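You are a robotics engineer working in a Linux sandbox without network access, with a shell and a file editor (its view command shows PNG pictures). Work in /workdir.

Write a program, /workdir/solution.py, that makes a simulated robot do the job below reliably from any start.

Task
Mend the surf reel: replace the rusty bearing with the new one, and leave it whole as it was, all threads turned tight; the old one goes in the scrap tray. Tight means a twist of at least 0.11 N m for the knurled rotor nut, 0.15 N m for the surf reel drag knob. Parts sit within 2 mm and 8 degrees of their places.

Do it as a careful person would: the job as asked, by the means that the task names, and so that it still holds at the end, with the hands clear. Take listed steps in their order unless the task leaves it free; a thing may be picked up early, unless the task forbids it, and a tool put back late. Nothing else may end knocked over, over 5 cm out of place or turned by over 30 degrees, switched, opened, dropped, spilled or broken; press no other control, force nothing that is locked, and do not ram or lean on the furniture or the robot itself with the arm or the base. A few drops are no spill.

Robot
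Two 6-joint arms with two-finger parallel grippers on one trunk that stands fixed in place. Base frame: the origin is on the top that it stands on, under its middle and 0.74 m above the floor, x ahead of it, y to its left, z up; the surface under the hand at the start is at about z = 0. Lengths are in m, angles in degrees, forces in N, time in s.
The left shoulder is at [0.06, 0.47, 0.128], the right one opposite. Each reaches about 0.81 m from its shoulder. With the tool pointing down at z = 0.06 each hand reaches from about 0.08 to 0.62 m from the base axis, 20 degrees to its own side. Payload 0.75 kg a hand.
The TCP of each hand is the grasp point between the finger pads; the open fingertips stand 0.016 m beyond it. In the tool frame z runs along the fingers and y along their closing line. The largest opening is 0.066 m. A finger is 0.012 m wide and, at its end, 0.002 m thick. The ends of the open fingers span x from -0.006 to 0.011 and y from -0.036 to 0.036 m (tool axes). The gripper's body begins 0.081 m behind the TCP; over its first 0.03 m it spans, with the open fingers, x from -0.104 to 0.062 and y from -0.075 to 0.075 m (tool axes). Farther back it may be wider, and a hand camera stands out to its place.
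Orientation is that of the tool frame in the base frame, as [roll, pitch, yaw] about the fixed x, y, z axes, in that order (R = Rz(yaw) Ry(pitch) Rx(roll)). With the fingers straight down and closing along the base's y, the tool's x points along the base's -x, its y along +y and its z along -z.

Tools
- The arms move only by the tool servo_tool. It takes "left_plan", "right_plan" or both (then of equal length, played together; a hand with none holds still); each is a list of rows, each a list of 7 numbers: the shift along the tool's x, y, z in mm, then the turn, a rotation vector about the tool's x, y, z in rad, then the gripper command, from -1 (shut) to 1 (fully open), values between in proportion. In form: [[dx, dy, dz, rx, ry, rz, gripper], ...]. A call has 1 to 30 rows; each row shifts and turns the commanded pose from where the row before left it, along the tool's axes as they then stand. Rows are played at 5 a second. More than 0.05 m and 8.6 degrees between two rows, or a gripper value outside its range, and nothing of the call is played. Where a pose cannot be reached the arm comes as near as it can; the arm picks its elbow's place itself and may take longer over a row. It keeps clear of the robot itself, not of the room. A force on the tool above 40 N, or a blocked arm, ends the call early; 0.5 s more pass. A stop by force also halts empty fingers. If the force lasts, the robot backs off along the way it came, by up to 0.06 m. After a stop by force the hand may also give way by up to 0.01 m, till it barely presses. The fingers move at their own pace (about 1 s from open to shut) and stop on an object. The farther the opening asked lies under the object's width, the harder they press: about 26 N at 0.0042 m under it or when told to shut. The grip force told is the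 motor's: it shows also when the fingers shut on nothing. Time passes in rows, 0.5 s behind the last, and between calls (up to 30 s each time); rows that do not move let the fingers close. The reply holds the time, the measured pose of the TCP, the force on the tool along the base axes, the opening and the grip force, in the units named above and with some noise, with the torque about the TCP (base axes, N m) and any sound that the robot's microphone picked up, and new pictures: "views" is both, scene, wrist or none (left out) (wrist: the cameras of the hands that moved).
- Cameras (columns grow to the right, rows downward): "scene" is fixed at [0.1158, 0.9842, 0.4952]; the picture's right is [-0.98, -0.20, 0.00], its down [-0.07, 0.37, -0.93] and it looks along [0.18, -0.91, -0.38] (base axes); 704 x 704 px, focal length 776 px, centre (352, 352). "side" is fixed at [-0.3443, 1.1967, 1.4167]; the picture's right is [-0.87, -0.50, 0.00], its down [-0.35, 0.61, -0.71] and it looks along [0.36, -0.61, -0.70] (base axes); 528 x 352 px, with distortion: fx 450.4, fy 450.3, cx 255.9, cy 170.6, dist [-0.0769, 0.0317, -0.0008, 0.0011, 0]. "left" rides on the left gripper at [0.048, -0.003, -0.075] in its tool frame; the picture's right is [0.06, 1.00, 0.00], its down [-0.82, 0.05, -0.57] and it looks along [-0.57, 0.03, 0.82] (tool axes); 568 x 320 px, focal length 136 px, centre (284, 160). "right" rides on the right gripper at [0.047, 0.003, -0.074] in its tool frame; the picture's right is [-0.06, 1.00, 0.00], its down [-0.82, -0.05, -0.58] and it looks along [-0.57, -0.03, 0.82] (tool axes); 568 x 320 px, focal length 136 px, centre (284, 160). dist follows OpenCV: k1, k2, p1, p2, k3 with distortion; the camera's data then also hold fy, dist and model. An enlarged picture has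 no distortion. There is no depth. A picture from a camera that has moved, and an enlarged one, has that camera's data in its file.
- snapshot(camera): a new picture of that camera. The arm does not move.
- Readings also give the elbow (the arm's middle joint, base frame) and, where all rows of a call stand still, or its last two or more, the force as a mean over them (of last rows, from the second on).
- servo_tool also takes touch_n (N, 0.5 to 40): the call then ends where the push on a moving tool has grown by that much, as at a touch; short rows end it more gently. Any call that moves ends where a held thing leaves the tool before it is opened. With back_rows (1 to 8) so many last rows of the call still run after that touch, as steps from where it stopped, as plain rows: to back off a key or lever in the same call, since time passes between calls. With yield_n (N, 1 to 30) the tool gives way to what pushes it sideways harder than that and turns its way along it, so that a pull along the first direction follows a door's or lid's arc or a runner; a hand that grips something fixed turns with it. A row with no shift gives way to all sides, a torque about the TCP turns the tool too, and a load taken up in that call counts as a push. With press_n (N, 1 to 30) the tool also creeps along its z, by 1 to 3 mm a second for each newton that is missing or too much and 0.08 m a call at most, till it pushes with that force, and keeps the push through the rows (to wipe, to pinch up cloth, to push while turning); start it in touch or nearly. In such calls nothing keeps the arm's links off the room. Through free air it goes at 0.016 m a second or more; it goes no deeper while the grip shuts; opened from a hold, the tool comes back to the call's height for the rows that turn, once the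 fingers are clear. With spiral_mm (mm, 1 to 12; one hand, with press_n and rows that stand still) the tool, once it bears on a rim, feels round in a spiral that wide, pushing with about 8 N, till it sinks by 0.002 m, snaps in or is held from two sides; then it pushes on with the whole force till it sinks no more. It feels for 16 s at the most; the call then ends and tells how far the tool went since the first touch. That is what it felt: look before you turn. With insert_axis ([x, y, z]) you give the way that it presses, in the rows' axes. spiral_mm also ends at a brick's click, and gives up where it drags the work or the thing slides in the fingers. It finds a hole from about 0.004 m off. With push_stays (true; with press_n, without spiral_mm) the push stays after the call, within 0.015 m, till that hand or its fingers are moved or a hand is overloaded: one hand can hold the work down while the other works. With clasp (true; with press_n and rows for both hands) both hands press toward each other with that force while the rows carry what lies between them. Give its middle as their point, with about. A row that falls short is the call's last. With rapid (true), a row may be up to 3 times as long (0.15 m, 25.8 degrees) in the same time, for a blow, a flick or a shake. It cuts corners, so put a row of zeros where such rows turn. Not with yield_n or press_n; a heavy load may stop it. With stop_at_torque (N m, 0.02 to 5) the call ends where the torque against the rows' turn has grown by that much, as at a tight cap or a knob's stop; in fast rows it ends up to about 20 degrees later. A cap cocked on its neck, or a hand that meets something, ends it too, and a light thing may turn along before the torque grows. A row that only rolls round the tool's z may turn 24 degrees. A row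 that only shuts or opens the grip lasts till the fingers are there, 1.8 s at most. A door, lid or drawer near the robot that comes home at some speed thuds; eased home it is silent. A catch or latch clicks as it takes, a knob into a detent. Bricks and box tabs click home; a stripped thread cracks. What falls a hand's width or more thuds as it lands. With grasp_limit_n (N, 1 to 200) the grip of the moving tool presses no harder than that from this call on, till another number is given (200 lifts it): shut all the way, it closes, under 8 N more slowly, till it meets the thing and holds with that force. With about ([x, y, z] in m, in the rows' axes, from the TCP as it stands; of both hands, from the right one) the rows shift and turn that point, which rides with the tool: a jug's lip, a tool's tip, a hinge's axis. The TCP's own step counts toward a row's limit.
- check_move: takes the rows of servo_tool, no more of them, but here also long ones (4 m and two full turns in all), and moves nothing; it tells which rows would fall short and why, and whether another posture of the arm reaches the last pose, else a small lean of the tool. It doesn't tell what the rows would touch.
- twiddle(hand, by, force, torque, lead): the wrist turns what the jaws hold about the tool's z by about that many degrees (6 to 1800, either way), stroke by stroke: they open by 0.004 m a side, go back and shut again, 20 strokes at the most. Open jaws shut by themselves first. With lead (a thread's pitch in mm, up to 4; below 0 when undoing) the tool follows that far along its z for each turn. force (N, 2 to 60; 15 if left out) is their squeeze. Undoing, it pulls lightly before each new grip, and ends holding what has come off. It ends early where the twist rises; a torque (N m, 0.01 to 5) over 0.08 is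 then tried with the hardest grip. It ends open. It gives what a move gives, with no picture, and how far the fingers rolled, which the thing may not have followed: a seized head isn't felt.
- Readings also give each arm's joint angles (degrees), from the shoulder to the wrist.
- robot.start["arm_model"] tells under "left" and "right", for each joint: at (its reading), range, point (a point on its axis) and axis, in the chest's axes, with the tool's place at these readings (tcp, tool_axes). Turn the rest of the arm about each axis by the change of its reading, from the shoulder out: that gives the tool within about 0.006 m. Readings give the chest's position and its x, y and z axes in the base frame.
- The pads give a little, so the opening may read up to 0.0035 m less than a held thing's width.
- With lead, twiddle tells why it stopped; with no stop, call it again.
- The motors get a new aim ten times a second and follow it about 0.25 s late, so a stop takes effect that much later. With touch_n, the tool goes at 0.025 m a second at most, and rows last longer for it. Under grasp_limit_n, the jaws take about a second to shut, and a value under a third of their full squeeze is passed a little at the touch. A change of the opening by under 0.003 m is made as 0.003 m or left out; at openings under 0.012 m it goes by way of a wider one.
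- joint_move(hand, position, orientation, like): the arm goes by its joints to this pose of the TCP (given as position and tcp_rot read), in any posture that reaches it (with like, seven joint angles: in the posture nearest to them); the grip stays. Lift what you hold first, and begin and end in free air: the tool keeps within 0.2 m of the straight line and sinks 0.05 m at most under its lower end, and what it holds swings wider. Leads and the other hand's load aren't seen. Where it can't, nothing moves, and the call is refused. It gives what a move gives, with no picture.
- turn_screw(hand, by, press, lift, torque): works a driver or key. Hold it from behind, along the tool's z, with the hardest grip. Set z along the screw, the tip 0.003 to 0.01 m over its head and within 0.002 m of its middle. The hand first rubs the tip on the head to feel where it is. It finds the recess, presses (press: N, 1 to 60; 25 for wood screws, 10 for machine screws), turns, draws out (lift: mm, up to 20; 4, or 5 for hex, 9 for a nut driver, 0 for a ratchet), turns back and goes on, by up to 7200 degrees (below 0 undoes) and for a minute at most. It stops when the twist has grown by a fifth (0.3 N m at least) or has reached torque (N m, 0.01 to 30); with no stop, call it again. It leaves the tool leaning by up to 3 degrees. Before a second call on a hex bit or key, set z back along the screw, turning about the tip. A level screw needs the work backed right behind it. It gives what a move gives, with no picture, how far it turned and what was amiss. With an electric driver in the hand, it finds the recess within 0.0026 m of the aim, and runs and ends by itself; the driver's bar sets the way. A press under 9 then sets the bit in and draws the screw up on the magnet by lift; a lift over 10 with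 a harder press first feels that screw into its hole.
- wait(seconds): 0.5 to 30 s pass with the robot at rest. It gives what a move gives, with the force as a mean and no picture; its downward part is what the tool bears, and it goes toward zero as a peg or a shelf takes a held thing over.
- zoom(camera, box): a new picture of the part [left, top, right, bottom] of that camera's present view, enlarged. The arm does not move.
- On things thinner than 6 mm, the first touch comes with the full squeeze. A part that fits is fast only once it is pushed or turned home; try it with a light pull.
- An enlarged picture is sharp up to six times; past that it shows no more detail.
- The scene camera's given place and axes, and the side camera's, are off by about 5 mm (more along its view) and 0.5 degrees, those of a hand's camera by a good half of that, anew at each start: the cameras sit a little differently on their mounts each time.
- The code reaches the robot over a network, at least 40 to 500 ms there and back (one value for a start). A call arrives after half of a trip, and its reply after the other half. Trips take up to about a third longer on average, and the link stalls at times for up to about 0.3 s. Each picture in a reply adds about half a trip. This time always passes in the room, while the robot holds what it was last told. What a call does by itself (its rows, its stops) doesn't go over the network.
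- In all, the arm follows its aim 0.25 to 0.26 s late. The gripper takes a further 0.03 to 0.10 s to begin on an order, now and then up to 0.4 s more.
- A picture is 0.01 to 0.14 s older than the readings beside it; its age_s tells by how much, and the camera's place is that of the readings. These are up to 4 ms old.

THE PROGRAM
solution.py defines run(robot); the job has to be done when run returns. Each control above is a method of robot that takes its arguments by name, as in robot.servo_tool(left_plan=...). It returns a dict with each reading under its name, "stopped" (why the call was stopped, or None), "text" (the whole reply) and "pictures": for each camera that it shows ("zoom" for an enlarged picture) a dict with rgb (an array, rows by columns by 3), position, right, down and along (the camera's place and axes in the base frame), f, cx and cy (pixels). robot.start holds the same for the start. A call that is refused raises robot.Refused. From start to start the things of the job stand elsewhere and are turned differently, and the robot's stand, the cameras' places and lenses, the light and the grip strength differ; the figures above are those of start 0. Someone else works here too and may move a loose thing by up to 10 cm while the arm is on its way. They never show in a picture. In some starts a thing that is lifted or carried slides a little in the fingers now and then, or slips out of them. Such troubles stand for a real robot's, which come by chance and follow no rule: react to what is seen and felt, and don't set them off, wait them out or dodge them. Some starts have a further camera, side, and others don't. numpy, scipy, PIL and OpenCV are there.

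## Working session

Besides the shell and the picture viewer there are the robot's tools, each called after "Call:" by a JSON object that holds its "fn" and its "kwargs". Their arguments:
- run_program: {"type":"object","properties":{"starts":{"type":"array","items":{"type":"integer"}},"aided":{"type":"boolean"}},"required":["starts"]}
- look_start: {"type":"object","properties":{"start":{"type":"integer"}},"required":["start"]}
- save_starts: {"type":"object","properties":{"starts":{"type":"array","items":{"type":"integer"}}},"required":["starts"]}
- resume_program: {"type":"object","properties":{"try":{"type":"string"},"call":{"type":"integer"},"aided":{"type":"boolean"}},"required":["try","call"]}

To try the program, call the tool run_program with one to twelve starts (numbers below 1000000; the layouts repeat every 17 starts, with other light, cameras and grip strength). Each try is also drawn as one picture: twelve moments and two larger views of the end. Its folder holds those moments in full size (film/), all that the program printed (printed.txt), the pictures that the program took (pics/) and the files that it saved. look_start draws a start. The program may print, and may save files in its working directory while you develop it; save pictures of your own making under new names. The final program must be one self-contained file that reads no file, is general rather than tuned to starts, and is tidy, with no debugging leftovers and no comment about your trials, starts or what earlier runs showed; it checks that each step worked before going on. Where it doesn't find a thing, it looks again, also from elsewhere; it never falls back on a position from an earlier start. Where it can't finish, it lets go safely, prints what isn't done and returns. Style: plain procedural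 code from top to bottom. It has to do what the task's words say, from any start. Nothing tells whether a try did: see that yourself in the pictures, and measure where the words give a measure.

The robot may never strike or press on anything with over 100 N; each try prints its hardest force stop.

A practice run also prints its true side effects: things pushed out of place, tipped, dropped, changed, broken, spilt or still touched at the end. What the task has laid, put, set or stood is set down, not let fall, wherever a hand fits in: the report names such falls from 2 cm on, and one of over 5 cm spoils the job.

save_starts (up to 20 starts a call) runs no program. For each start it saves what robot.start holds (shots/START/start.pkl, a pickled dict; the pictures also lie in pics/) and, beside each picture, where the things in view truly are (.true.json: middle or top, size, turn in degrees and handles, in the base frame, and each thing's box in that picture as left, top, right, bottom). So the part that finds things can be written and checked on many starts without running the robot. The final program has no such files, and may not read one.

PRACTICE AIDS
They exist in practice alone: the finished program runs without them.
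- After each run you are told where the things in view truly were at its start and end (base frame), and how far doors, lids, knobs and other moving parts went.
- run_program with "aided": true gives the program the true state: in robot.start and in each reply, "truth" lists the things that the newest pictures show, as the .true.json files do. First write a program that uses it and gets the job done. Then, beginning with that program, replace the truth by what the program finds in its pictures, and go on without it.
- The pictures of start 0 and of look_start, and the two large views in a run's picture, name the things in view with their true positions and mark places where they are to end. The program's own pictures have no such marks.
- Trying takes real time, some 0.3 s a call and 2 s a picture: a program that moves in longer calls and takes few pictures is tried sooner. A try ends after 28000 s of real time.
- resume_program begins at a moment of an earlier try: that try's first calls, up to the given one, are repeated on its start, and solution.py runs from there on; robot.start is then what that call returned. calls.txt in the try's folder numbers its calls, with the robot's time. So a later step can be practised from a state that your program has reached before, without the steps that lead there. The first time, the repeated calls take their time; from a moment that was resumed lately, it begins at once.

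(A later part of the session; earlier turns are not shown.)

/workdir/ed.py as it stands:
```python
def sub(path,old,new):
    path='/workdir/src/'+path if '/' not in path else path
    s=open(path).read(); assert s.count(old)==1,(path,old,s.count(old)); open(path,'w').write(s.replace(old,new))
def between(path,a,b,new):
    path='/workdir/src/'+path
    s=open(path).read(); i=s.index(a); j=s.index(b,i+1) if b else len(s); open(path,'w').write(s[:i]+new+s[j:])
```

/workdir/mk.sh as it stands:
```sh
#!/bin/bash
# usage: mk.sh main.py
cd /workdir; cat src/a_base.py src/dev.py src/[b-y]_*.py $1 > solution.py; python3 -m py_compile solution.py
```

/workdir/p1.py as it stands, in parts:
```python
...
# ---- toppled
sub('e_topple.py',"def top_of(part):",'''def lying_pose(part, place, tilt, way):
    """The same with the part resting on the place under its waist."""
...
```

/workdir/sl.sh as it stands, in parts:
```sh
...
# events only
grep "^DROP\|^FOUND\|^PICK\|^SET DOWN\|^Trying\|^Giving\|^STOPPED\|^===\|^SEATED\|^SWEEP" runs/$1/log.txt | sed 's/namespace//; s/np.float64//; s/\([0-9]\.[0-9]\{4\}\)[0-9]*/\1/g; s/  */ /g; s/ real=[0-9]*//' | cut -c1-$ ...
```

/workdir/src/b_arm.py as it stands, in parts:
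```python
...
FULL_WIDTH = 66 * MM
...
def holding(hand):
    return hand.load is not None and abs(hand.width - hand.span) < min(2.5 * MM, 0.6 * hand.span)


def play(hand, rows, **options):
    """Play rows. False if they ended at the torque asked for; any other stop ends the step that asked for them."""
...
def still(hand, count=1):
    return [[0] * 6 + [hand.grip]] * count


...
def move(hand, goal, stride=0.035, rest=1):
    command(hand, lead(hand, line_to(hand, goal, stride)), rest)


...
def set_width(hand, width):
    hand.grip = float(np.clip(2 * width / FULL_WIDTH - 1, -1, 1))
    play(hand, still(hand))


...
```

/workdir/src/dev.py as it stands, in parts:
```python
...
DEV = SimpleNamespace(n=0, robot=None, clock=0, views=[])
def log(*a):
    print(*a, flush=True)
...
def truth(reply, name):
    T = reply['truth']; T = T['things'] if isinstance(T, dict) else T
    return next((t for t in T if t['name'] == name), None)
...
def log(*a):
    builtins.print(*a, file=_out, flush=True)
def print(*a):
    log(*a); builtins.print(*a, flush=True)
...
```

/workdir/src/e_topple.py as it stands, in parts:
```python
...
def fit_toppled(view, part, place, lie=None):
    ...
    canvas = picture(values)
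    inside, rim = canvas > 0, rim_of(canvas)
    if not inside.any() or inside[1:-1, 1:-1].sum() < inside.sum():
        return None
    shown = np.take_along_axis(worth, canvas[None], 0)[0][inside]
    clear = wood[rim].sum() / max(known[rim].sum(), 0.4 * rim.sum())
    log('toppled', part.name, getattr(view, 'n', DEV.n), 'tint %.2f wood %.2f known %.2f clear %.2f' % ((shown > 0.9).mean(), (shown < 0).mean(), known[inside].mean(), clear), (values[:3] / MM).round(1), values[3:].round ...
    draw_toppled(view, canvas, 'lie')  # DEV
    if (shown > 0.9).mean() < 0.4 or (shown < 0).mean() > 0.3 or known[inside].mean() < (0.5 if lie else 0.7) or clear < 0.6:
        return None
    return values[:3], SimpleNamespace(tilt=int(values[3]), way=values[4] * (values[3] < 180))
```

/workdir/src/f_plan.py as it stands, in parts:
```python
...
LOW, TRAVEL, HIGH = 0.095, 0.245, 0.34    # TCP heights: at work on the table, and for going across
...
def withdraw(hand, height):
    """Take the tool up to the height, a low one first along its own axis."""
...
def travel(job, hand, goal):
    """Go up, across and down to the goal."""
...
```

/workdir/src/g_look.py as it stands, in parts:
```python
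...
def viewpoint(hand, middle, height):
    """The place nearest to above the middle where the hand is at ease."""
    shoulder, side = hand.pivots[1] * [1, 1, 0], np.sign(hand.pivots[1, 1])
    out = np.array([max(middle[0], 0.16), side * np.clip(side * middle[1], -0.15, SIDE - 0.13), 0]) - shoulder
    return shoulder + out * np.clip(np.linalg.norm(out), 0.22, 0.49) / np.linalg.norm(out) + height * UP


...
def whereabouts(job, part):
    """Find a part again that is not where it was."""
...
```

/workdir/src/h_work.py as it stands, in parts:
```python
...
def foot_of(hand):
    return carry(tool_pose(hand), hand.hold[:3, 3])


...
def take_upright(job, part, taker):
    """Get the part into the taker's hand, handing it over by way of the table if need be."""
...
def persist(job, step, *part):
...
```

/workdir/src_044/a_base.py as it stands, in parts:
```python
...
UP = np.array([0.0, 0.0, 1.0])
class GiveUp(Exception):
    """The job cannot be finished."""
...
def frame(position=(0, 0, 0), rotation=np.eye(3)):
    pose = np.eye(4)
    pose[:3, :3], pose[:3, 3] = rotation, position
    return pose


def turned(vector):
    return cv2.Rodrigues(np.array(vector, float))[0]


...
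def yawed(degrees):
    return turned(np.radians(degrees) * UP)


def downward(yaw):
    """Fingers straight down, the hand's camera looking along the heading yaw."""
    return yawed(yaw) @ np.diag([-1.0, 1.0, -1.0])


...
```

```bash
cd /workdir && sed -i 's/\[m\[m.index(.match.):\]\[:21\] for m in msgs if .match. in m\]/[m[m.index("tint"):][:41] for m in msgs if "tint" in m]/' t3.py && timeout 550 python3 t3.py 2>&1 | cut -c1-170
```

```text
start1 drag knob 0 -> None 0.7s ['tint 0.99 wood 0.00 known 0.99 clear 0.06']
start12 drag knob 0 -> (array([-1.,  1., -0.]), None) 0.0s []
start18 drag knob 0 -> (array([ 1., -2.,  0.]), None) 0.1s []
start20 drag knob 0 -> (array([  5., -11.,  -1.]), None) 0.1s []
start23 drag knob 109 -> None 0.6s ['tint 0.42 wood 0.06 known 0.48 clear 0.93']
start11 drag knob 147 -> (array([-3.,  1.,  1.]), (147, 45)) 0.6s ['tint 0.97 wood 0.01 known 0.98 clear 1.00']
start4 drag knob 147 -> (array([-1.,  0.,  1.]), (147, 221)) 0.5s ['tint 0.99 wood 0.01 known 1.00 clear 1.00']
start6 drag knob 147 -> (array([-0., -2.,  1.]), (180, 0)) 0.6s ['tint 0.96 wood 0.04 known 1.00 clear 0.99']
start21 drag knob 180 -> (array([-6., -3.,  0.]), (180, 0)) 0.5s ['tint 0.98 wood 0.02 known 1.00 clear 0.99']
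start3 drag knob 180 -> (array([  6., -11.,   0.]), (180, 0)) 0.5s ['tint 0.99 wood 0.01 known 1.00 clear 0.99']
start11 rotor 0 -> (array([14.,  3.,  1.]), None) 0.0s []
start12 rotor 0 -> None 1.3s ['tint 0.05 wood 0.14 known 0.37 clear 0.96']
start20 rotor 0 -> (array([ 3., 11., -2.]), None) 0.0s []
start23 rotor 0 -> None 3.5s ['tint 0.26 wood 0.01 known 0.50 clear 0.56', 'tint 0.26 wood 0.01 known 0.49 clear 0.53', 'tint 0.05 wood 0.11 known 0.32 clear 0.97']
start1 rotor 93 -> (array([-18.,  99.,   0.]), None) 0.0s []
start3 rotor 93 -> (array([ 9.,  2., -3.]), (93, 193)) 1.2s ['tint 0.52 wood 0.19 known 1.00 clear 1.00']
start4 rotor 93 -> (array([ 0.,  6., -1.]), (93, 281)) 1.2s ['tint 0.49 wood 0.17 known 1.00 clear 1.00']
start6 rotor 93 -> (array([-1.,  6., -3.]), (93, 259)) 1.3s ['tint 0.46 wood 0.22 known 1.00 clear 0.94']
start3 rotor nut 0 -> (array([ 3., -9., -0.]), None) 0.1s []
start6 rotor nut 0 -> (array([-1., -0.,  0.]), None) 0.0s []
start11 rotor nut 90 -> (array([-0.,  0., -1.]), (90, 4)) 0.6s ['tint 0.00 wood 0.01 known 0.96 clear 0.48', 'tint 0.48 wood 0.20 known 1.00 clear 1.00']
start23 rotor nut 90 -> None 0.6s ['tint 0.45 wood 0.04 known 0.51 clear 1.00', 'tint 0.00 wood 0.00 known 0.99 clear 0.27']
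start1 rotor nut 180 -> (array([ 1., -3., -0.]), None) 0.1s []
start12 rotor nut 180 -> (array([-1., -1.,  0.]), None) 0.0s []
start20 rotor nut 180 -> (array([ 1., -8.,  0.]), None) 0.0s []
start21 rotor nut 180 -> (array([-6., -1.,  0.]), None) 0.0s []
start4 rotor nut 180 -> (array([-4., -2.,  0.]), None) 0.1s []
start1 rusty bearing 0 -> None 1.2s ['tint 0.00 wood 0.06 known 0.84 clear 0.99', 'tint 0.00 wood 0.19 known 1.00 clear 0.79', 'tint 0.00 wood 0.14 known 1.00 clear 0.47'
start12 rusty bearing 0 -> None 1.1s ['tint 0.05 wood 0.09 known 1.00 clear 0.67', 'tint 0.00 wood 0.26 known 1.00 clear 0.68', 'tint 0.00 wood 0.01 known 1.00 clear 0.50
start20 rusty bearing 0 -> None 1.5s ['tint 0.00 wood 0.01 known 1.00 clear 0.56', 'tint 0.00 wood 0.04 known 1.00 clear 0.63', 'tint 0.00 wood 0.83 known 1.00 clear 0.92
start21 rusty bearing 0 -> (array([-6.,  1., -1.]), None) 0.0s []
start23 rusty bearing 0 -> None 0.6s ['tint 0.19 wood 0.73 known 1.00 clear 0.96']
start4 rusty bearing 180 -> None 1.2s ['tint 0.01 wood 0.12 known 1.00 clear 0.65', 'tint 0.00 wood 0.05 known 0.90 clear 0.80', 'tint 0.00 wood 0.15 known 0.88 clear 0.5
start6 rusty bearing 180 -> None 1.3s ['tint 0.00 wood 0.02 known 0.89 clear 0.27', 'tint 0.00 wood 0.15 known 1.00 clear 0.76', 'tint 0.24 wood 0.76 known 1.00 clear 1.0
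start11 shim washer 0 -> (array([-0.,  1., -0.]), None) 0.1s []
start23 shim washer 0 -> (array([-1., -1., -1.]), None) 0.0s []
start3 shim washer 0 -> (array([ 4., -7., -1.]), None) 0.0s []
start6 shim washer 0 -> (array([-3., -1., -0.]), None) 0.0s []
start4 shim washer 90 -> (array([-3., -1.,  0.]), (90, 122)) 0.8s ['tint 0.00 wood 0.02 known 0.55 clear 0.87', 'tint 0.00 wood 0.01 known 1.00 clear 0.78', 'tint 0.96 wo
start1 shim washer 153 -> (array([ 1., -1., -0.]), None) 0.0s []
start20 shim washer 180 -> (array([ 3., -9., -1.]), None) 0.0s []
start21 spool 92 -> (array([-7.,  1., -2.]), (92, -36)) 0.7s ['tint 0.46 wood 0.12 known 1.00 clear 1.00']
start4 spool 92 -> (array([-5.,  1., -2.]), (92, 294)) 0.6s ['tint 0.52 wood 0.16 known 1.00 clear 1.00']
start20 spool 166 -> None 2.4s ['tint 0.64 wood 0.01 known 0.66 clear 0.76', 'tint 0.20 wood 0.01 known 0.21 clear 0.63', 'tint 0.63 wood 0.01 known 0.65 clear 0.78']
start23 spool 169 -> (array([ 3., -3.,  1.]), (180, 0)) 0.8s ['tint 0.74 wood 0.04 known 0.80 clear 0.80']
start1 spool 180 -> (array([2., 1., 0.]), (180, 0)) 0.6s ['tint 0.96 wood 0.03 known 1.00 clear 1.00']
start11 spool 180 -> (array([ 5., -4.,  0.]), (180, 0)) 0.6s ['tint 0.77 wood 0.11 known 1.00 clear 1.00']
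start12 spool 180 -> (array([0., 1., 0.]), (180, 0)) 0.5s ['tint 0.96 wood 0.03 known 1.00 clear 1.00']
start18 spool 180 -> (array([ 1., -1.,  1.]), (180, 0)) 0.7s ['tint 0.96 wood 0.04 known 1.00 clear 1.00']
start3 spool 180 -> (array([ 3.,  5., -1.]), (180, 0)) 0.7s ['tint 0.78 wood 0.12 known 1.00 clear 1.00']
start6 spool 180 -> (array([-2., -0.,  0.]), (180, 0)) 0.7s ['tint 0.98 wood 0.02 known 1.00 clear 1.00']
```

```bash
cd /workdir && cat > p3.py <<'E'
from ed import *
sub('e_topple.py',"    if (shown > 0.9).mean() < 0.4 or (shown < 0).mean() > 0.3 or known[inside].mean() < (0.5 if lie else 0.7) or clear < 0.6:\n",
"    if (shown > 0.9).mean() < 0.37 or (shown < 0).mean() > 0.3 or min(known[inside].mean() + 0.05, clear) < (0.55 if lie else 0.75):\n")
E
python3 p3.py; cat > y3.py <<'E'
_put_aside = put_aside
DEV.dropped = set()
NAMES = {'rotor': 'reel rotor'}
def put_aside(job, part, taker):
    h = job.active
    if part.name in DEV.dropped or part.name not in NAMES:
        return _put_aside(job, part, taker)
    DEV.dropped.add(part.name)
    rng = np.random.default_rng(int(abs(h.robot.start['pictures']['scene']['position'][0]) * 1e6) + len(DEV.dropped))
    sg = 1 if h.name == 'left' else -1
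    spot = job.axis + [rng.uniform(.05, .15), rng.uniform(.15, .25) * -1 if sg < 0 else -.12, 0]
    spot = viewpoint(h, spot, 0) if sg < 0 else spot
    yaw = rng.uniform(0, 360)
    d = yawed(yaw + part.facing + 90)[:, 0]      # toward the bail
    for k in (1, .8, .6, 0):
        try:
            travel(job, h, frame(spot + TRAVEL * UP, downward(yaw)))
            move(h, frame(spot + (.17 if sg < 0 else TRAVEL) * UP, turned(k * np.radians(55) * np.cross(d, UP)) @ downward(yaw))); break
        except Setback as e:
            log('lean', e)
            if not holding(h): raise
    part.state, part.place, h.load = 'lost', foot_of(h), None
    set_width(h, FULL_WIDTH); play(h, still(h, 8))
    t = truth(h.robot.snapshot(camera=h.name), NAMES[part.name]) or truth(h.robot.snapshot(camera='scene'), NAMES[part.name])
    log('DROP', part.name, t and (t['centre'], t['tilt']))
    withdraw(h, TRAVEL)
    whereabouts(job, part)
    if part.lie:
        persist(job, lambda j, p: (take_upright(j, p, j.worker), _put_aside(j, p, j.worker)), part)
        t = truth(job.active.robot.snapshot(camera=job.active.name), NAMES[part.name])
        print('RIGHTED', part.name, t and (t['centre'], t['tilt']))
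    DEV.done = True
    raise GiveUp('test over')
E
./mk.sh y3.py
```

```text
(no output)
```

Call:
{"fn": "run_program", "kwargs": {"starts": [1,3,4,6,8,11,12,13], "aided": true}}

```text
start 1: the program ran to its end; ended at 514 s after 300 calls; force stops 0; side effects: none; picture: runs/045_start1/film.png
truly, at the start (base frame, m): new bearing middle [0.482, -0.169, 0.005], turned 61.0 degrees; reel rotor middle [0.275, -0.18, 0.114], turned -90.0 degrees; surf reel spool middle [0.29, -0.18, 0.141], turned -90.0 degrees; surf reel drag knob middle [0.29, -0.18, 0.169], turned -90.0 degrees; scrap top [0.29, 0.01, 0.004], turned -90.0 degrees; yellow ferrule cap middle [0.345, 0.56, 0.009], turned 90.0 degrees; winding check middle [0.245, 0.56, 0.005], turned -90.0 degrees; tapered fore grip middle [0.375, 0.63, 0.017], turned -90.0 degrees; red lock nut middle [0.245, 0.63, 0.007], turned 90.0 degrees; reel seat middle [0.375, 0.7, 0.037], turned -90.0 degrees; scrap tray middle [0.29, 0.01, 0.012], turned -90.0 degrees
truly, at the end (base frame, m): new bearing middle [0.482, -0.169, 0.005], turned 61.0 degrees; reel rotor middle [0.35, -0.365, 0.032], turned 150.0 degrees; red shim washer middle [0.364, -0.233, 0.006], turned -52.0 degrees; surf reel spool middle [0.17, -0.19, 0.024], turned -31.0 degrees; knurled rotor nut middle [0.279, -0.348, 0.005], turned -70.0 degrees; surf reel drag knob middle [0.408, -0.335, 0.009], turned -94.0 degrees; rusty bearing middle [0.29, -0.18, 0.086], turned -90.0 degrees; scrap top [0.29, 0.01, 0.004], turned -90.0 degrees; yellow ferrule cap middle [0.345, 0.56, 0.009], turned 90.0 degrees; winding check middle [0.245, 0.56, 0.005], turned -90.0 degrees; tapered fore grip middle [0.375, 0.63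, 0.017], turned -90.0 degrees; red lock nut middle [0.245, 0.63, 0.007], turned 90.0 degrees; reel seat middle [0.375, 0.7, 0.037], turned -90.0 degrees
Trying again: stopped in row 28 (right hand): the held thing left the tool; the commanded pose is now the measured one
Giving up: test over. Not done: take off the rotor, scrap the rusty bearing, have the drag knob at hand, have the spool at hand, have the shim washer at hand, have the rotor nut at hand, put on the new bearing, put on the rotor, put on the rotor nut, square up the rotor, put on the shim washer, put on the spool, put on the drag knob.

start 3: the program ran to its end; ended at 636 s after 406 calls; force stops 0; side effects: sr rotor is still touched; picture: runs/045_start3/film.png
truly, at the start (base frame, m): new bearing middle [0.354, -0.172, 0.005], turned 168.0 degrees; reel rotor middle [0.275, -0.08, 0.114], turned -90.0 degrees; surf reel spool middle [0.29, -0.08, 0.141], turned -90.0 degrees; surf reel drag knob middle [0.29, -0.08, 0.169], turned -90.0 degrees; scrap top [0.29, 0.11, 0.004], turned -90.0 degrees; yellow ferrule cap middle [0.345, 0.66, 0.009], turned 90.0 degrees; winding check middle [0.245, 0.66, 0.005], turned -90.0 degrees; tapered fore grip middle [0.375, 0.73, 0.017], turned -90.0 degrees; red lock nut middle [0.245, 0.73, 0.007], turned 90.0 degrees
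truly, at the end (base frame, m): new bearing middle [0.354, -0.172, 0.005], turned 168.0 degrees; reel rotor middle [0.516, -0.363, 0.247], turned -3.0 degrees; red shim washer middle [0.248, -0.251, 0.002], turned 115.0 degrees; surf reel spool middle [0.187, -0.192, 0.024], turned 176.0 degrees; surf reel drag knob middle [0.301, -0.315, 0.009], turned -94.0 degrees; rusty bearing middle [0.29, -0.08, 0.086], turned -90.0 degrees; scrap top [0.29, 0.11, 0.004], turned -90.0 degrees; yellow ferrule cap middle [0.345, 0.66, 0.009], turned 90.0 degrees; winding check middle [0.245, 0.66, 0.005], turned -90.0 degrees; tapered fore grip middle [0.375, 0.73, 0.017], turned -90.0 degrees
Trying again: the rotor did not come to stand on the table
Trying again: the rotor did not come to stand on the table
Trying again: the rotor did not come to stand on the table
Trying again: the arm fell short
Trying again: the arm fell short
Trying again: the arm fell short
Trying again: the arm fell short
Trying again: the arm fell short
Giving up: it went wrong too often. Not done: take off the rotor, scrap the rusty bearing, have the drag knob at hand, have the spool at hand, have the shim washer at hand, have the rotor nut at hand, put on the new bearing, put on the rotor, put on the rotor nut, square up the rotor, put on the shim washer, put on the spool, put on the drag knob.
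While clearing the hand: the arm fell short
While clearing the hand: the arm fell short
While clearing the hand: the arm fell short

start 4: the program ran to its end; ended at 2346 s after 1221 calls; force stops 0; side effects: none; picture: runs/045_start4/film.png
truly, at the start (base frame, m): new bearing middle [0.34, 0.004, 0.005], turned -77.0 degrees; reel rotor middle [0.275, -0.08, 0.114], turned -90.0 degrees; surf reel spool middle [0.29, -0.08, 0.141], turned -90.0 degrees; surf reel drag knob middle [0.29, -0.08, 0.169], turned -90.0 degrees; scrap top [0.29, 0.11, 0.004], turned -90.0 degrees; scrap tray middle [0.29, 0.11, 0.012], turned -90.0 degrees; leaflet middle [0.589, 0.15, 0.133], turned -95.0 degrees
truly, at the end (base frame, m): new bearing middle [0.29, -0.08, 0.086], turned -77.0 degrees; reel rotor middle [0.388, -0.602, 0.032], turned 11.0 degrees; surf reel spool middle [0.326, -0.197, 0.024], turned 76.0 degrees; knurled rotor nut middle [0.254, -0.248, 0.005], turned -87.0 degrees; surf reel drag knob middle [0.404, -0.228, 0.009], turned -90.0 degrees; rusty bearing middle [0.288, 0.108, 0.009], turned -91.0 degrees; scrap top [0.29, 0.112, 0.004], turned -90.0 degrees; yellow ferrule cap middle [0.345, 0.66, 0.009], turned 90.0 degrees; winding check middle [0.245, 0.66, 0.005], turned -90.0 degrees; tapered fore grip middle [0.375, 0.73, 0.017], turned -90.0 degrees; red lock nut middle [0.245, 0.73, 0.007], turned 90.0 degrees
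Giving up: the rotor is not to be found. Not done: put on the rotor, put on the rotor nut, square up the rotor, put on the shim washer, put on the spool, put on the drag knob.

start 6: the program ran to its end; ended at 1554 s after 864 calls; force stops 0; side effects: none; picture: runs/045_start6/film.png
truly, at the start (base frame, m): new bearing middle [0.116, -0.021, 0.005], turned 87.0 degrees; reel rotor middle [0.275, -0.08, 0.114], turned -90.0 degrees; surf reel spool middle [0.29, -0.08, 0.141], turned -90.0 degrees; surf reel drag knob middle [0.29, -0.08, 0.169], turned -90.0 degrees; scrap top [0.29, 0.11, 0.004], turned -90.0 degrees; yellow ferrule cap middle [0.345, 0.66, 0.009], turned 90.0 degrees; winding check middle [0.245, 0.66, 0.005], turned -90.0 degrees; tapered fore grip middle [0.375, 0.73, 0.017], turned -90.0 degrees; red lock nut middle [0.245, 0.73, 0.007], turned 90.0 degrees; scrap tray middle [0.29, 0.11, 0.012], turned -90.0 degrees
truly, at the end (base frame, m): new bearing middle [0.29, -0.08, 0.086], turned 46.0 degrees; reel rotor middle [0.501, -0.29, 0.022], turned 81.0 degrees; red shim washer middle [0.382, -0.168, 0.002], turned 107.0 degrees; surf reel spool middle [0.283, -0.227, 0.024], turned -44.0 degrees; knurled rotor nut middle [0.162, -0.187, 0.005], turned 129.0 degrees; surf reel drag knob middle [0.372, -0.248, 0.009], turned -89.0 degrees; rusty bearing middle [0.291, 0.108, 0.009], turned -89.0 degrees; scrap top [0.29, 0.111, 0.004], turned -90.0 degrees; winding check middle [0.245, 0.66, 0.005], turned -90.0 degrees; red lock nut middle [0.245, 0.73, 0.007], turned 90.0 degrees
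Trying again: the rotor is not where it was
Trying again: the fingers did not close on the rotor
Trying again: the rotor is not where it was
Trying again: the fingers did not close on the rotor
Trying again: the fingers did not close on the rotor
Trying again: the fingers did not close on the rotor
Trying again: the fingers did not close on the rotor
Trying again: the fingers did not close on the rotor
Trying again: the fingers did not close on the rotor
Trying again: the fingers did not close on the rotor
Trying again: the fingers did not close on the rotor
Trying again: the fingers did not close on the rotor
Trying again: the fingers did not close on the rotor
Trying again: the rotor is not where it was
Trying again: the fingers did not close on the rotor
Trying again: the fingers did not close on the rotor
Giving up: it went wrong too often. Not done: put on the rotor, put on the rotor nut, square up the rotor, put on the shim washer, put on the spool, put on the drag knob.

start 8: the program ran to its end; ended at 1287 s after 685 calls; force stops 0; side effects: none; picture: runs/045_start8/film.png
truly, at the start (base frame, m): new bearing middle [0.172, -0.167, 0.005], turned 144.0 degrees; reel rotor middle [0.175, -0.08, 0.114], turned -90.0 degrees; surf reel spool middle [0.19, -0.08, 0.141], turned -90.0 degrees; surf reel drag knob middle [0.19, -0.08, 0.169], turned -90.0 degrees; scrap top [0.19, 0.11, 0.004], turned -90.0 degrees; yellow ferrule cap middle [0.245, 0.66, 0.009], turned 90.0 degrees; winding check middle [0.145, 0.66, 0.005], turned -90.0 degrees; tapered fore grip middle [0.275, 0.73, 0.017], turned -90.0 degrees; leaflet middle [0.505, 0.203, 0.133], turned -88.0 degrees; red lock nut middle [0.145, 0.73, 0.007], turned 90.0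 degrees; reel seat middle [0.275, 0.8, 0.037], turned -90.0 degrees
truly, at the end (base frame, m): new bearing middle [0.19, -0.08, 0.086], turned -41.0 degrees; reel rotor middle [0.345, -0.3, 0.024], turned 132.0 degrees; red shim washer middle [0.26, -0.277, 0.002], turned -119.0 degrees; surf reel spool middle [0.37, -0.168, 0.024], turned -15.0 degrees; knurled rotor nut middle [0.23, -0.325, 0.005], turned 54.0 degrees; surf reel drag knob middle [0.309, -0.236, 0.009], turned -89.0 degrees; rusty bearing middle [0.185, 0.109, 0.009], turned -1.0 degrees; scrap top [0.19, 0.11, 0.004], turned -90.0 degrees; leaflet middle [0.505, 0.203, 0.133], turned -88.0 degrees; yellow ferrule cap middle [0.245, 0.66, 0.009], turned 90.0 degrees; winding check middle [0.145, 0.66, 0.005], turned -90.0 degrees; tapered fore grip middle [0.275, 0.73, 0.017], turned -90.0 degrees
Trying again: the rotor is not where it was
Trying again: the rotor is not where it was
Trying again: the rotor is not where it was
Trying again: the rotor is not where it was
Trying again: the rotor is not where it was
Trying again: the rotor is not where it was
Trying again: the rotor is not where it was
Trying again: the rotor is not where it was
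Trying again: the rotor is not where it was
Trying again: the rotor is not where it was
Trying again: the rotor is not where it was
Trying again: the fingers did not close on the rotor
Trying again: the fingers did not close on the rotor
Trying again: the rotor is not where it was
Trying again: the fingers did not close on the rotor
Trying again: the rotor is not where it was
Giving up: it went wrong too often. Not done: put on the rotor, put on the rotor nut, square up the rotor, put on the shim washer, put on the spool, put on the drag knob.

start 11: the program ran to its end; ended at 465 s after 316 calls; force stops 0; side effects: none; picture: runs/045_start11/film.png
truly, at the start (base frame, m): new bearing middle [0.225, -0.113, 0.005], turned 90.0 degrees; reel rotor middle [0.275, -0.03, 0.114], turned -90.0 degrees; surf reel spool middle [0.29, -0.03, 0.141], turned -90.0 degrees; surf reel drag knob middle [0.29, -0.03, 0.169], turned -90.0 degrees; scrap top [0.29, 0.16, 0.004], turned -90.0 degrees; scrap tray middle [0.29, 0.16, 0.012], turned -90.0 degrees; leaflet middle [0.458, 0.364, 0.133], turned -92.0 degrees
truly, at the end (base frame, m): new bearing middle [0.225, -0.113, 0.005], turned 90.0 degrees; reel rotor middle [0.401, -0.297, 0.032], turned -52.0 degrees; red shim washer middle [0.369, -0.129, 0.002], turned 108.0 degrees; surf reel spool middle [0.3, -0.251, 0.024], turned -87.0 degrees; knurled rotor nut middle [0.218, -0.258, 0.005], turned -1.0 degrees; surf reel drag knob middle [0.369, -0.2, 0.009], turned -87.0 degrees; rusty bearing middle [0.29, -0.03, 0.086], turned -90.0 degrees; scrap top [0.29, 0.16, 0.004], turned -90.0 degrees; leaflet middle [0.458, 0.364, 0.133], turned -92.0 degrees; yellow ferrule cap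 middle [0.345, 0.71, 0.009], turned 90.0 degrees; winding check middle [0.245, 0.71, 0.005], turned -90.0 degrees; scrap tray middle [0.29, 0.16, 0.012], turned -90.0 degrees
Giving up: test over. Not done: take off the rotor, scrap the rusty bearing, have the drag knob at hand, have the spool at hand, have the shim washer at hand, have the rotor nut at hand, put on the new bearing, put on the rotor, put on the rotor nut, square up the rotor, put on the shim washer, put on the spool, put on the drag knob.

start 12: the program ran to its end; ended at 1736 s after 1251 calls; force stops 0; side effects: none; picture: runs/045_start12/film.png
truly, at the start (base frame, m): new bearing middle [0.192, -0.004, 0.005], turned 3.0 degrees; reel rotor middle [0.225, -0.08, 0.114], turned -90.0 degrees; surf reel spool middle [0.24, -0.08, 0.141], turned -90.0 degrees; surf reel drag knob middle [0.24, -0.08, 0.169], turned -90.0 degrees; scrap top [0.24, 0.11, 0.004], turned -90.0 degrees; leaflet middle [0.496, 0.272, 0.133], turned -100.0 degrees; yellow ferrule cap middle [0.295, 0.66, 0.009], turned 90.0 degrees; winding check middle [0.195, 0.66, 0.005], turned -90.0 degrees; tapered fore grip middle [0.325, 0.73, 0.017], turned -90.0 degrees; red lock nut middle [0.195, 0.73, 0.007], turned 90.0 degrees; scrap tray middle [0.24, 0.11, 0.012], turned -90.0 degrees; reel seat middle [0.325, 0.8, 0.037], turned -90.0 degrees
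truly, at the end (base frame, m): new bearing middle [0.24, -0.08, 0.086], turned 4.0 degrees; reel rotor middle [0.225, -0.079, 0.114], turned -92.0 degrees; surf reel spool middle [0.239, -0.08, 0.141], turned 179.0 degrees; surf reel drag knob middle [0.24, -0.08, 0.169], turned 134.0 degrees; rusty bearing middle [0.241, 0.108, 0.009], turned 16.0 degrees; scrap top [0.24, 0.11, 0.004], turned -90.0 degrees; leaflet middle [0.496, 0.272, 0.133], turned -100.0 degrees; yellow ferrule cap middle [0.295, 0.66, 0.009], turned 90.0 degrees; winding check middle [0.195, 0.66, 0.005], turned -90.0 degrees; tapered fore grip middle [0.325, 0.73, 0.017], turned -90.0 degrees
Trying again: the fingers did not close on the rotor
Trying again: the fingers did not close on the rotor
Trying again: the fingers did not close on the rotor
Trying again: stopped in row 17 (right hand): the held thing left the tool; the commanded pose is now the measured one
Trying again: the fingers did not close on the rotor
Trying again: the fingers did not close on the rotor
Trying again: the fingers did not close on the rotor
Trying again: the fingers did not close on the rotor
Trying again: the shim washer is not where it was
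Trying again: the drag knob is not where it was
Trying again: the fingers did not close on the drag knob
The reel is mended.

start 13: the program ran to its end; ended at 625 s after 358 calls; force stops 0; side effects: none; picture: runs/045_start13/film.png
truly, at the start (base frame, m): new bearing middle [0.235, 0.001, 0.005], turned -27.0 degrees; reel rotor middle [0.225, -0.08, 0.114], turned -90.0 degrees; surf reel spool middle [0.24, -0.08, 0.141], turned -90.0 degrees; surf reel drag knob middle [0.24, -0.08, 0.169], turned -90.0 degrees; scrap top [0.24, 0.11, 0.004], turned -90.0 degrees; scrap tray middle [0.24, 0.11, 0.012], turned -90.0 degrees; leaflet middle [0.492, 0.064, 0.133], turned -83.0 degrees
truly, at the end (base frame, m): new bearing middle [0.235, 0.001, 0.005], turned -27.0 degrees; reel rotor middle [0.375, -0.554, 0.032], turned 8.0 degrees; red shim washer middle [0.341, -0.175, 0.002], turned 108.0 degrees; surf reel spool middle [0.234, -0.22, 0.024], turned 94.0 degrees; knurled rotor nut middle [0.154, -0.233, 0.005], turned 177.0 degrees; surf reel drag knob middle [0.314, -0.252, 0.009], turned -88.0 degrees; rusty bearing middle [0.24, -0.08, 0.086], turned -90.0 degrees; scrap top [0.24, 0.11, 0.004], turned -90.0 degrees; yellow ferrule cap middle [0.295, 0.66, 0.009], turned 90.0 degrees; winding check middle [0.195, 0.66, 0.005], turned -90.0 degrees; tapered fore grip middle [0.325, 0.73, 0.017], turned -90.0 degrees
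Giving up: test over. Not done: take off the rotor, scrap the rusty bearing, have the drag knob at hand, have the spool at hand, have the shim washer at hand, have the rotor nut at hand, put on the new bearing, put on the rotor, put on the rotor nut, square up the rotor, put on the shim washer, put on the spool, put on the drag knob.
```

```bash
cd /workdir; for s in 1 3 11 13; do echo "--- $s"; sed -n '/^DROP/,$p' runs/045_start$s/log.txt | grep "^DROP\|^FOUND\|^PICK\|^SET DOWN\|^Trying\|^Giving\|^STOPPED\|^RIGHTED\|^SWEEP\|^shut on\|^toppled" | sed 's/namespace//; s/np.float64//; s/\([0-9]\.[0-9]\{4\}\)[0-9]*/\1/g; s/  */ /g' | cut -c1-170 | head -24; done
```

```text
--- 1
DROP rotor ([0.35, -0.365, 0.032], 0)
FOUND rotor [ 0.3437 -0.3788 -0.0009] None
Giving up: test over. Not done: take off the rotor, scrap the rusty bearing, have the drag knob at hand, have the spool at hand, have the shim washer at hand, have the ro
--- 3
DROP rotor ([0.462, -0.103, 0.038], 93)
toppled rotor 30 tint 0.45 wood 0.12 known 0.72 clear 0.63 [451. -97.4 0. ] [ 93. 266.]
toppled rotor 33 tint 0.01 wood 0.72 known 0.78 clear 0.94 [ 318.9 -145.6 -26.1] [93. 30.]
toppled rotor 34 tint 0.46 wood 0.12 known 0.76 clear 0.74 [450.7 -97.7 -2.2] [ 93. -90.]
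toppled rotor 35 tint 0.00 wood 0.43 known 0.48 clear 1.00 [ 292.3 -322.9 -25.3] [ 93. 112.]
toppled rotor 38 tint 0.03 wood 0.74 known 0.82 clear 1.00 [ 363.2 -195.3 -27.7] [ 93. 285.]
toppled rotor 42 tint 0.39 wood 0.21 known 0.86 clear 0.69 [ 465.8 -104.7 1.3] [ 93. 259.]
toppled rotor 43 tint 0.15 wood 0.09 known 0.45 clear 0.99 [617.6 -79.4 -2.4] [ 93. 240.]
toppled rotor 45 tint 0.23 wood 0.03 known 0.97 clear 0.49 [579.4 -79.9 0. ] [ 93. 266.]
toppled rotor 46 tint 0.23 wood 0.10 known 0.40 clear 0.85 [ 449.2 -103.4 -1.7] [ 93. 270.]
toppled rotor 48 tint 0.23 wood 0.03 known 1.00 clear 0.48 [609.2 -83.8 4.7] [ 93. 262.]
toppled rotor 56 tint 0.56 wood 0.13 known 0.90 clear 0.79 [ 466.8 -103.4 -1. ] [ 93. 268.]
FOUND rotor [ 0.4668 -0.1034 -0.001 ] (tilt=93, way=(268.2))
PICK rotor right [ 0.4668 -0.1034 -0.001 ] -2 [ 1. 40.] 0.0333 (tilt=93, way=(268.2))
toppled rotor 60 tint 0.49 wood 0.08 known 0.78 clear 0.61 [ 467.5 -102.1 0.3] [ 93. 261.]
shut on rotor t 548.2 p [ 464.4 -140.1 79.6] tilt [ 6.6 39.9] yaw -9.5 F [1.5, 0.9, 0.5] T [-0.02, 0.02, -0.06] w 0.0018 32.9 []
SET DOWN rotor right [ 0.41 -0.36 0. ]
Trying again: the rotor did not come to stand on the table
SET DOWN rotor right [ 0.31 -0.44 0. ]
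Trying again: the rotor did not come to stand on the table
SET DOWN rotor right [ 0.52 -0.29 0. ]
Trying again: the rotor did not come to stand on the table
SET DOWN rotor right [ 0.46 -0.49 0. ]
STOPPED t 630.2 p [ 518.6 -397. 272.9] tilt [ 0.8 42.8] yaw -176.2 F [-0.7, 0.5, -1.7] T [-0.05, -0.09, -0.02] w 0.0018 33.1 ['right hand out of reach, approached as far 
--- 11
DROP rotor ([0.401, -0.297, 0.032], 0)
FOUND rotor [ 0.4132 -0.2876 0.0006] None
Giving up: test over. Not done: take off the rotor, scrap the rusty bearing, have the drag knob at hand, have the spool at hand, have the shim washer at hand, have the ro
--- 13
DROP rotor ([0.375, -0.554, 0.032], 0)
toppled rotor 31 tint 0.16 wood 0.01 known 0.74 clear 0.64 [ 464.8 -130.8 0.9] [ 93. 270.]
toppled rotor 37 tint 0.09 wood 0.04 known 1.00 clear 0.53 [ 435.2 -106. -0.9] [ 93. 191.]
toppled rotor 38 tint 0.09 wood 0.02 known 1.00 clear 0.51 [ 436.5 -107.9 0. ] [ 93. 186.]
toppled rotor 42 tint 0.04 wood 0.01 known 1.00 clear 0.43 [ 455.1 -115.1 -4.5] [ 93. -88.]
toppled rotor 44 tint 0.09 wood 0.00 known 1.00 clear 0.17 [447.1 -47.1 0.5] [ 93. 285.]
toppled rotor 47 tint 0.06 wood 0.01 known 1.00 clear 0.41 [ 440.9 -109.5 0.5] [ 93. 182.]
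toppled rotor 53 tint 0.00 wood 0.02 known 0.08 clear 0.83 [236.4 -65.6 -12.2] [ 93. -15.]
toppled rotor 59 tint 0.00 wood 0.01 known 0.09 clear 0.62 [ 30.9 -391.8 0. ] [ 93. 311.]
toppled rotor 63 tint 0.09 wood 0.13 known 0.75 clear 0.93 [ 372.7 -535.2 -2.3] [ 93. 112.]
toppled rotor 68 tint 0.00 wood 0.00 known 0.07 clear 0.49 [ 86.8 -391.8 0. ] [ 93. 255.]
FOUND rotor [ 0.3661 -0.5371 -0.0001] None
Giving up: test over. Not done: take off the rotor, scrap the rusty bearing, have the drag knob at hand, have the spool at hand, have the shim washer at hand, have the ro
```

```bash
cd /workdir && for s in 4 6 8 12; do echo "--- $s"; sed -n '/^DROP/,$p' runs/045_start$s/log.txt | grep "^DROP\|^FOUND\|^PICK\|^SET DOWN\|^Trying\|^Giving\|^STOPPED\|^RIGHTED\|^SWEEP\|^shut on\|^toppled" | sed 's/namespace//; s/np.float64//; s/\([0-9]\.[0-9]\{4\}\)[0-9]*/\1/g; s/  */ /g' | cut -c1-150 | head -18; done
```

```text
--- 4
DROP rotor ([0.388, -0.602, 0.032], 0)
toppled rotor 33 tint 0.09 wood 0.04 known 1.00 clear 0.55 [495.9 -13.5 1.4] [ 93. 180.]
toppled rotor 36 tint 0.08 wood 0.05 known 1.00 clear 0.51 [513.4 -38. 0. ] [ 93. 266.]
toppled rotor 38 tint 0.00 wood 0.00 known 0.02 clear 0.81 [386.7 -52.8 -11.8] [ 93. 229.]
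toppled rotor 45 tint 0.00 wood 0.00 known 0.00 clear 0.72 [403.9 -55.2 7.1] [ 93. 315.]
toppled rotor 48 tint 0.01 wood 0.00 known 0.03 clear 0.31 [397. -92.1 9. ] [ 93. 218.]
toppled rotor 50 tint 0.00 wood 0.05 known 0.05 clear 1.00 [400.2 -76.2 -17. ] [ 93. 242.]
toppled rotor 75 tint 0.21 wood 0.04 known 0.95 clear 0.51 [539.4 -42.4 0.9] [ 93. 255.]
toppled rotor 86 tint 0.23 wood 0.01 known 1.00 clear 0.32 [ 757.4 -329.8 -0.4] [ 93. 180.]
toppled rotor 88 tint 0.23 wood 0.03 known 1.00 clear 0.37 [ 756.1 -481.1 -0.4] [ 93. 178.]
toppled rotor 89 tint 0.23 wood 0.02 known 1.00 clear 0.36 [ 753.4 -435.4 4. ] [ 93. 180.]
toppled rotor 91 tint 0.10 wood 0.03 known 0.94 clear 0.45 [ 753.4 -472.5 0. ] [ 93. 188.]
toppled rotor 96 tint 0.15 wood 0.00 known 0.85 clear 0.13 [ 769.1 -314.9 0.9] [ 93. 195.]
toppled rotor 97 tint 0.12 wood 0.04 known 0.92 clear 0.45 [ 753.4 -313.9 0. ] [ 93. 188.]
toppled rotor 102 tint 0.32 wood 0.00 known 0.81 clear 0.33 [ -72.6 -371.9 1.7] [93. -2.]
toppled rotor 103 tint 0.32 wood 0.01 known 0.82 clear 0.34 [ -70.5 -370.7 2.6] [93. -2.]
toppled rotor 104 tint 0.31 wood 0.01 known 1.00 clear 0.35 [ -71.6 -308.3 1.4] [93. 0.]
toppled rotor 111 tint 0.28 wood 0.00 known 0.81 clear 0.37 [ 751.3 -287.3 1.5] [ 93. 176.]
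--- 6
DROP rotor ([0.483, -0.289, 0.022], 61)
toppled rotor 32 tint 0.54 wood 0.20 known 1.00 clear 0.96 [ 469.5 -285.8 -1. ] [93. -9.]
FOUND rotor [ 0.4695 -0.2858 -0.001 ] (tilt=93, way=(-9.45))
PICK rotor right [ 0.4695 -0.2858 -0.001 ] -99 [-36. 21.] 0.0369 (tilt=93, way=(-9.45))
toppled rotor 33 tint 0.29 wood 0.16 known 0.95 clear 0.94 [ 463.7 -287.8 0.8] [93. -0.]
toppled rotor 34 tint 0.29 wood 0.17 known 0.96 clear 0.95 [ 463.8 -287.9 1.7] [93. -2.]
Trying again: the rotor is not where it was
toppled rotor 36 tint 0.54 wood 0.15 known 1.00 clear 0.99 [ 469.1 -286. 0. ] [93. -8.]
FOUND rotor [ 0.4691 -0.286 0. ] (tilt=93, way=(-7.5))
PICK rotor right [ 0.4691 -0.286 0. ] 82 [-31. 33.] 0.0149 (tilt=93, way=(-7.5))
toppled rotor 37 tint 0.39 wood 0.15 known 1.00 clear 0.93 [ 468. -277. 0.4] [ 93. -19.]
shut on rotor t 581.3 p [ 504.4 -288.6 80.6] tilt [-23.9 38.5] yaw 71.3 F [2.4, 0.5, -0.9] T [0.04, 0.04, 0.03] w 0.0 25.6 []
Trying again: the fingers did not close on the rotor
toppled rotor 39 tint 0.56 wood 0.17 known 1.00 clear 0.98 [ 468.3 -285.9 -2. ] [ 93. -11.]
FOUND rotor [ 0.4683 -0.2859 -0.002 ] (tilt=93, way=(-11.25))
PICK rotor right [ 0.4683 -0.2859 -0.002 ] 79 [-31. 6.] 0.0649 (tilt=93, way=(-11.25))
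toppled rotor 40 tint 0.38 wood 0.17 known 1.00 clear 0.94 [ 465.6 -283.2 -1.1] [93. -4.]
PICK rotor right [ 0.4656 -0.2832 -0.0011] -94 [-31. 2.] 0.0844 (tilt=93, way=(-3.75))
--- 8
DROP rotor ([0.345, -0.3, 0.024], 61)
toppled rotor 38 tint 0.52 wood 0.18 known 0.97 clear 0.97 [ 335.1 -302.4 -1.5] [93. 49.]
FOUND rotor [ 0.3351 -0.3024 -0.0015] (tilt=93, way=(48.75))
PICK rotor right [ 0.3351 -0.3024 -0.0015] -221 [-27. -30.] 0.0178 (tilt=93, way=(48.75))
toppled rotor 39 tint 0.31 wood 0.16 known 0.93 clear 0.94 [ 328.5 -304.7 -2.8] [93. 32.]
toppled rotor 40 tint 0.32 wood 0.17 known 0.94 clear 0.94 [ 328.7 -304.6 -2.3] [93. 28.]
Trying again: the rotor is not where it was
toppled rotor 42 tint 0.49 wood 0.19 known 0.96 clear 0.96 [ 331.9 -303.6 -3. ] [93. 52.]
FOUND rotor [ 0.3319 -0.3036 -0.003 ] (tilt=93, way=(52.5))
PICK rotor right [ 0.3319 -0.3036 -0.003 ] -37 [-25. -32.] 0.0163 (tilt=93, way=(52.5))
toppled rotor 43 tint 0.30 wood 0.10 known 0.90 clear 0.86 [ 337.9 -312.8 -2.5] [93. 62.]
toppled rotor 44 tint 0.30 wood 0.10 known 0.90 clear 0.86 [ 337.9 -312.8 -2.5] [93. 62.]
Trying again: the rotor is not where it was
toppled rotor 46 tint 0.51 wood 0.13 known 0.98 clear 0.98 [ 334.6 -304.9 -0.5] [93. 47.]
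FOUND rotor [ 0.3346 -0.3049 -0.0005] (tilt=93, way=(46.8))
PICK rotor right [ 0.3346 -0.3049 -0.0005] -223 [-45. -6.] 0.0373 (tilt=93, way=(46.8))
toppled rotor 47 tint 0.36 wood 0.21 known 0.90 clear 0.93 [ 328.6 -300.9 -2.2] [93. 13.]
toppled rotor 48 tint 0.37 wood 0.18 known 0.89 clear 0.89 [ 326.9 -298.4 -1.8] [93. 11.]
--- 12
DROP rotor ([0.514, -0.366, 0.038], 93)
toppled rotor 44 tint 0.01 wood 0.30 known 0.66 clear 1.00 [ 311.4 -122.7 -23.8] [ 93. -15.]
toppled rotor 46 tint 0.04 wood 0.03 known 0.15 clear 0.89 [ 514.6 -358.5 0. ] [ 93. 319.]
toppled rotor 48 tint 0.01 wood 0.05 known 0.20 clear 0.90 [ 304.1 -123.5 0. ] [ 93. 214.]
toppled rotor 51 tint 0.20 wood 0.05 known 0.38 clear 0.98 [ 505.3 -374.9 0. ] [93. 4.]
toppled rotor 55 tint 0.50 wood 0.20 known 0.91 clear 0.98 [ 503. -363. -1.5] [93. 19.]
FOUND rotor [ 0.503 -0.363 -0.0015] (tilt=93, way=(18.75))
PICK rotor right [ 0.503 -0.363 -0.0015] -251 [-17. -6.] 0.1249 (tilt=93, way=(18.75))
toppled rotor 59 tint 0.61 wood 0.18 known 1.00 clear 1.00 [ 501.7 -360.9 -2.5] [93. 17.]
shut on rotor t 506.1 p [ 532.9 -345.1 75.7] tilt [-17.5 -5.4] yaw -252.8 F [-1.0, -1.1, 0.0] T [-0.02, -0.09, 0.02] w 0.0 26.0 []
Trying again: the fingers did not close on the rotor
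toppled rotor 61 tint 0.53 wood 0.21 known 1.00 clear 1.00 [ 506.2 -362.9 -2.5] [93. 15.]
FOUND rotor [ 0.5062 -0.3629 -0.0025] (tilt=93, way=(15.0))
PICK rotor right [ 0.5062 -0.3629 -0.0025] -75 [-17. -5.] 0.1149 (tilt=93, way=(15.0))
toppled rotor 62 tint 0.54 wood 0.23 known 1.00 clear 1.00 [ 504.6 -369.2 -4.4] [93. 19.]
shut on rotor t 540.1 p [ 538.5 -361.4 75.8] tilt [-16.7 -5.7] yaw -71.1 F [0.7, -0.2, -0.2] T [-0.01, 0.06, -0.01] w 0.0 28.8 []
Trying again: the fingers did not close on the rotor
toppled rotor 64 tint 0.53 wood 0.23 known 1.00 clear 0.99 [ 507.6 -366.4 -4.5] [93. 15.]
```

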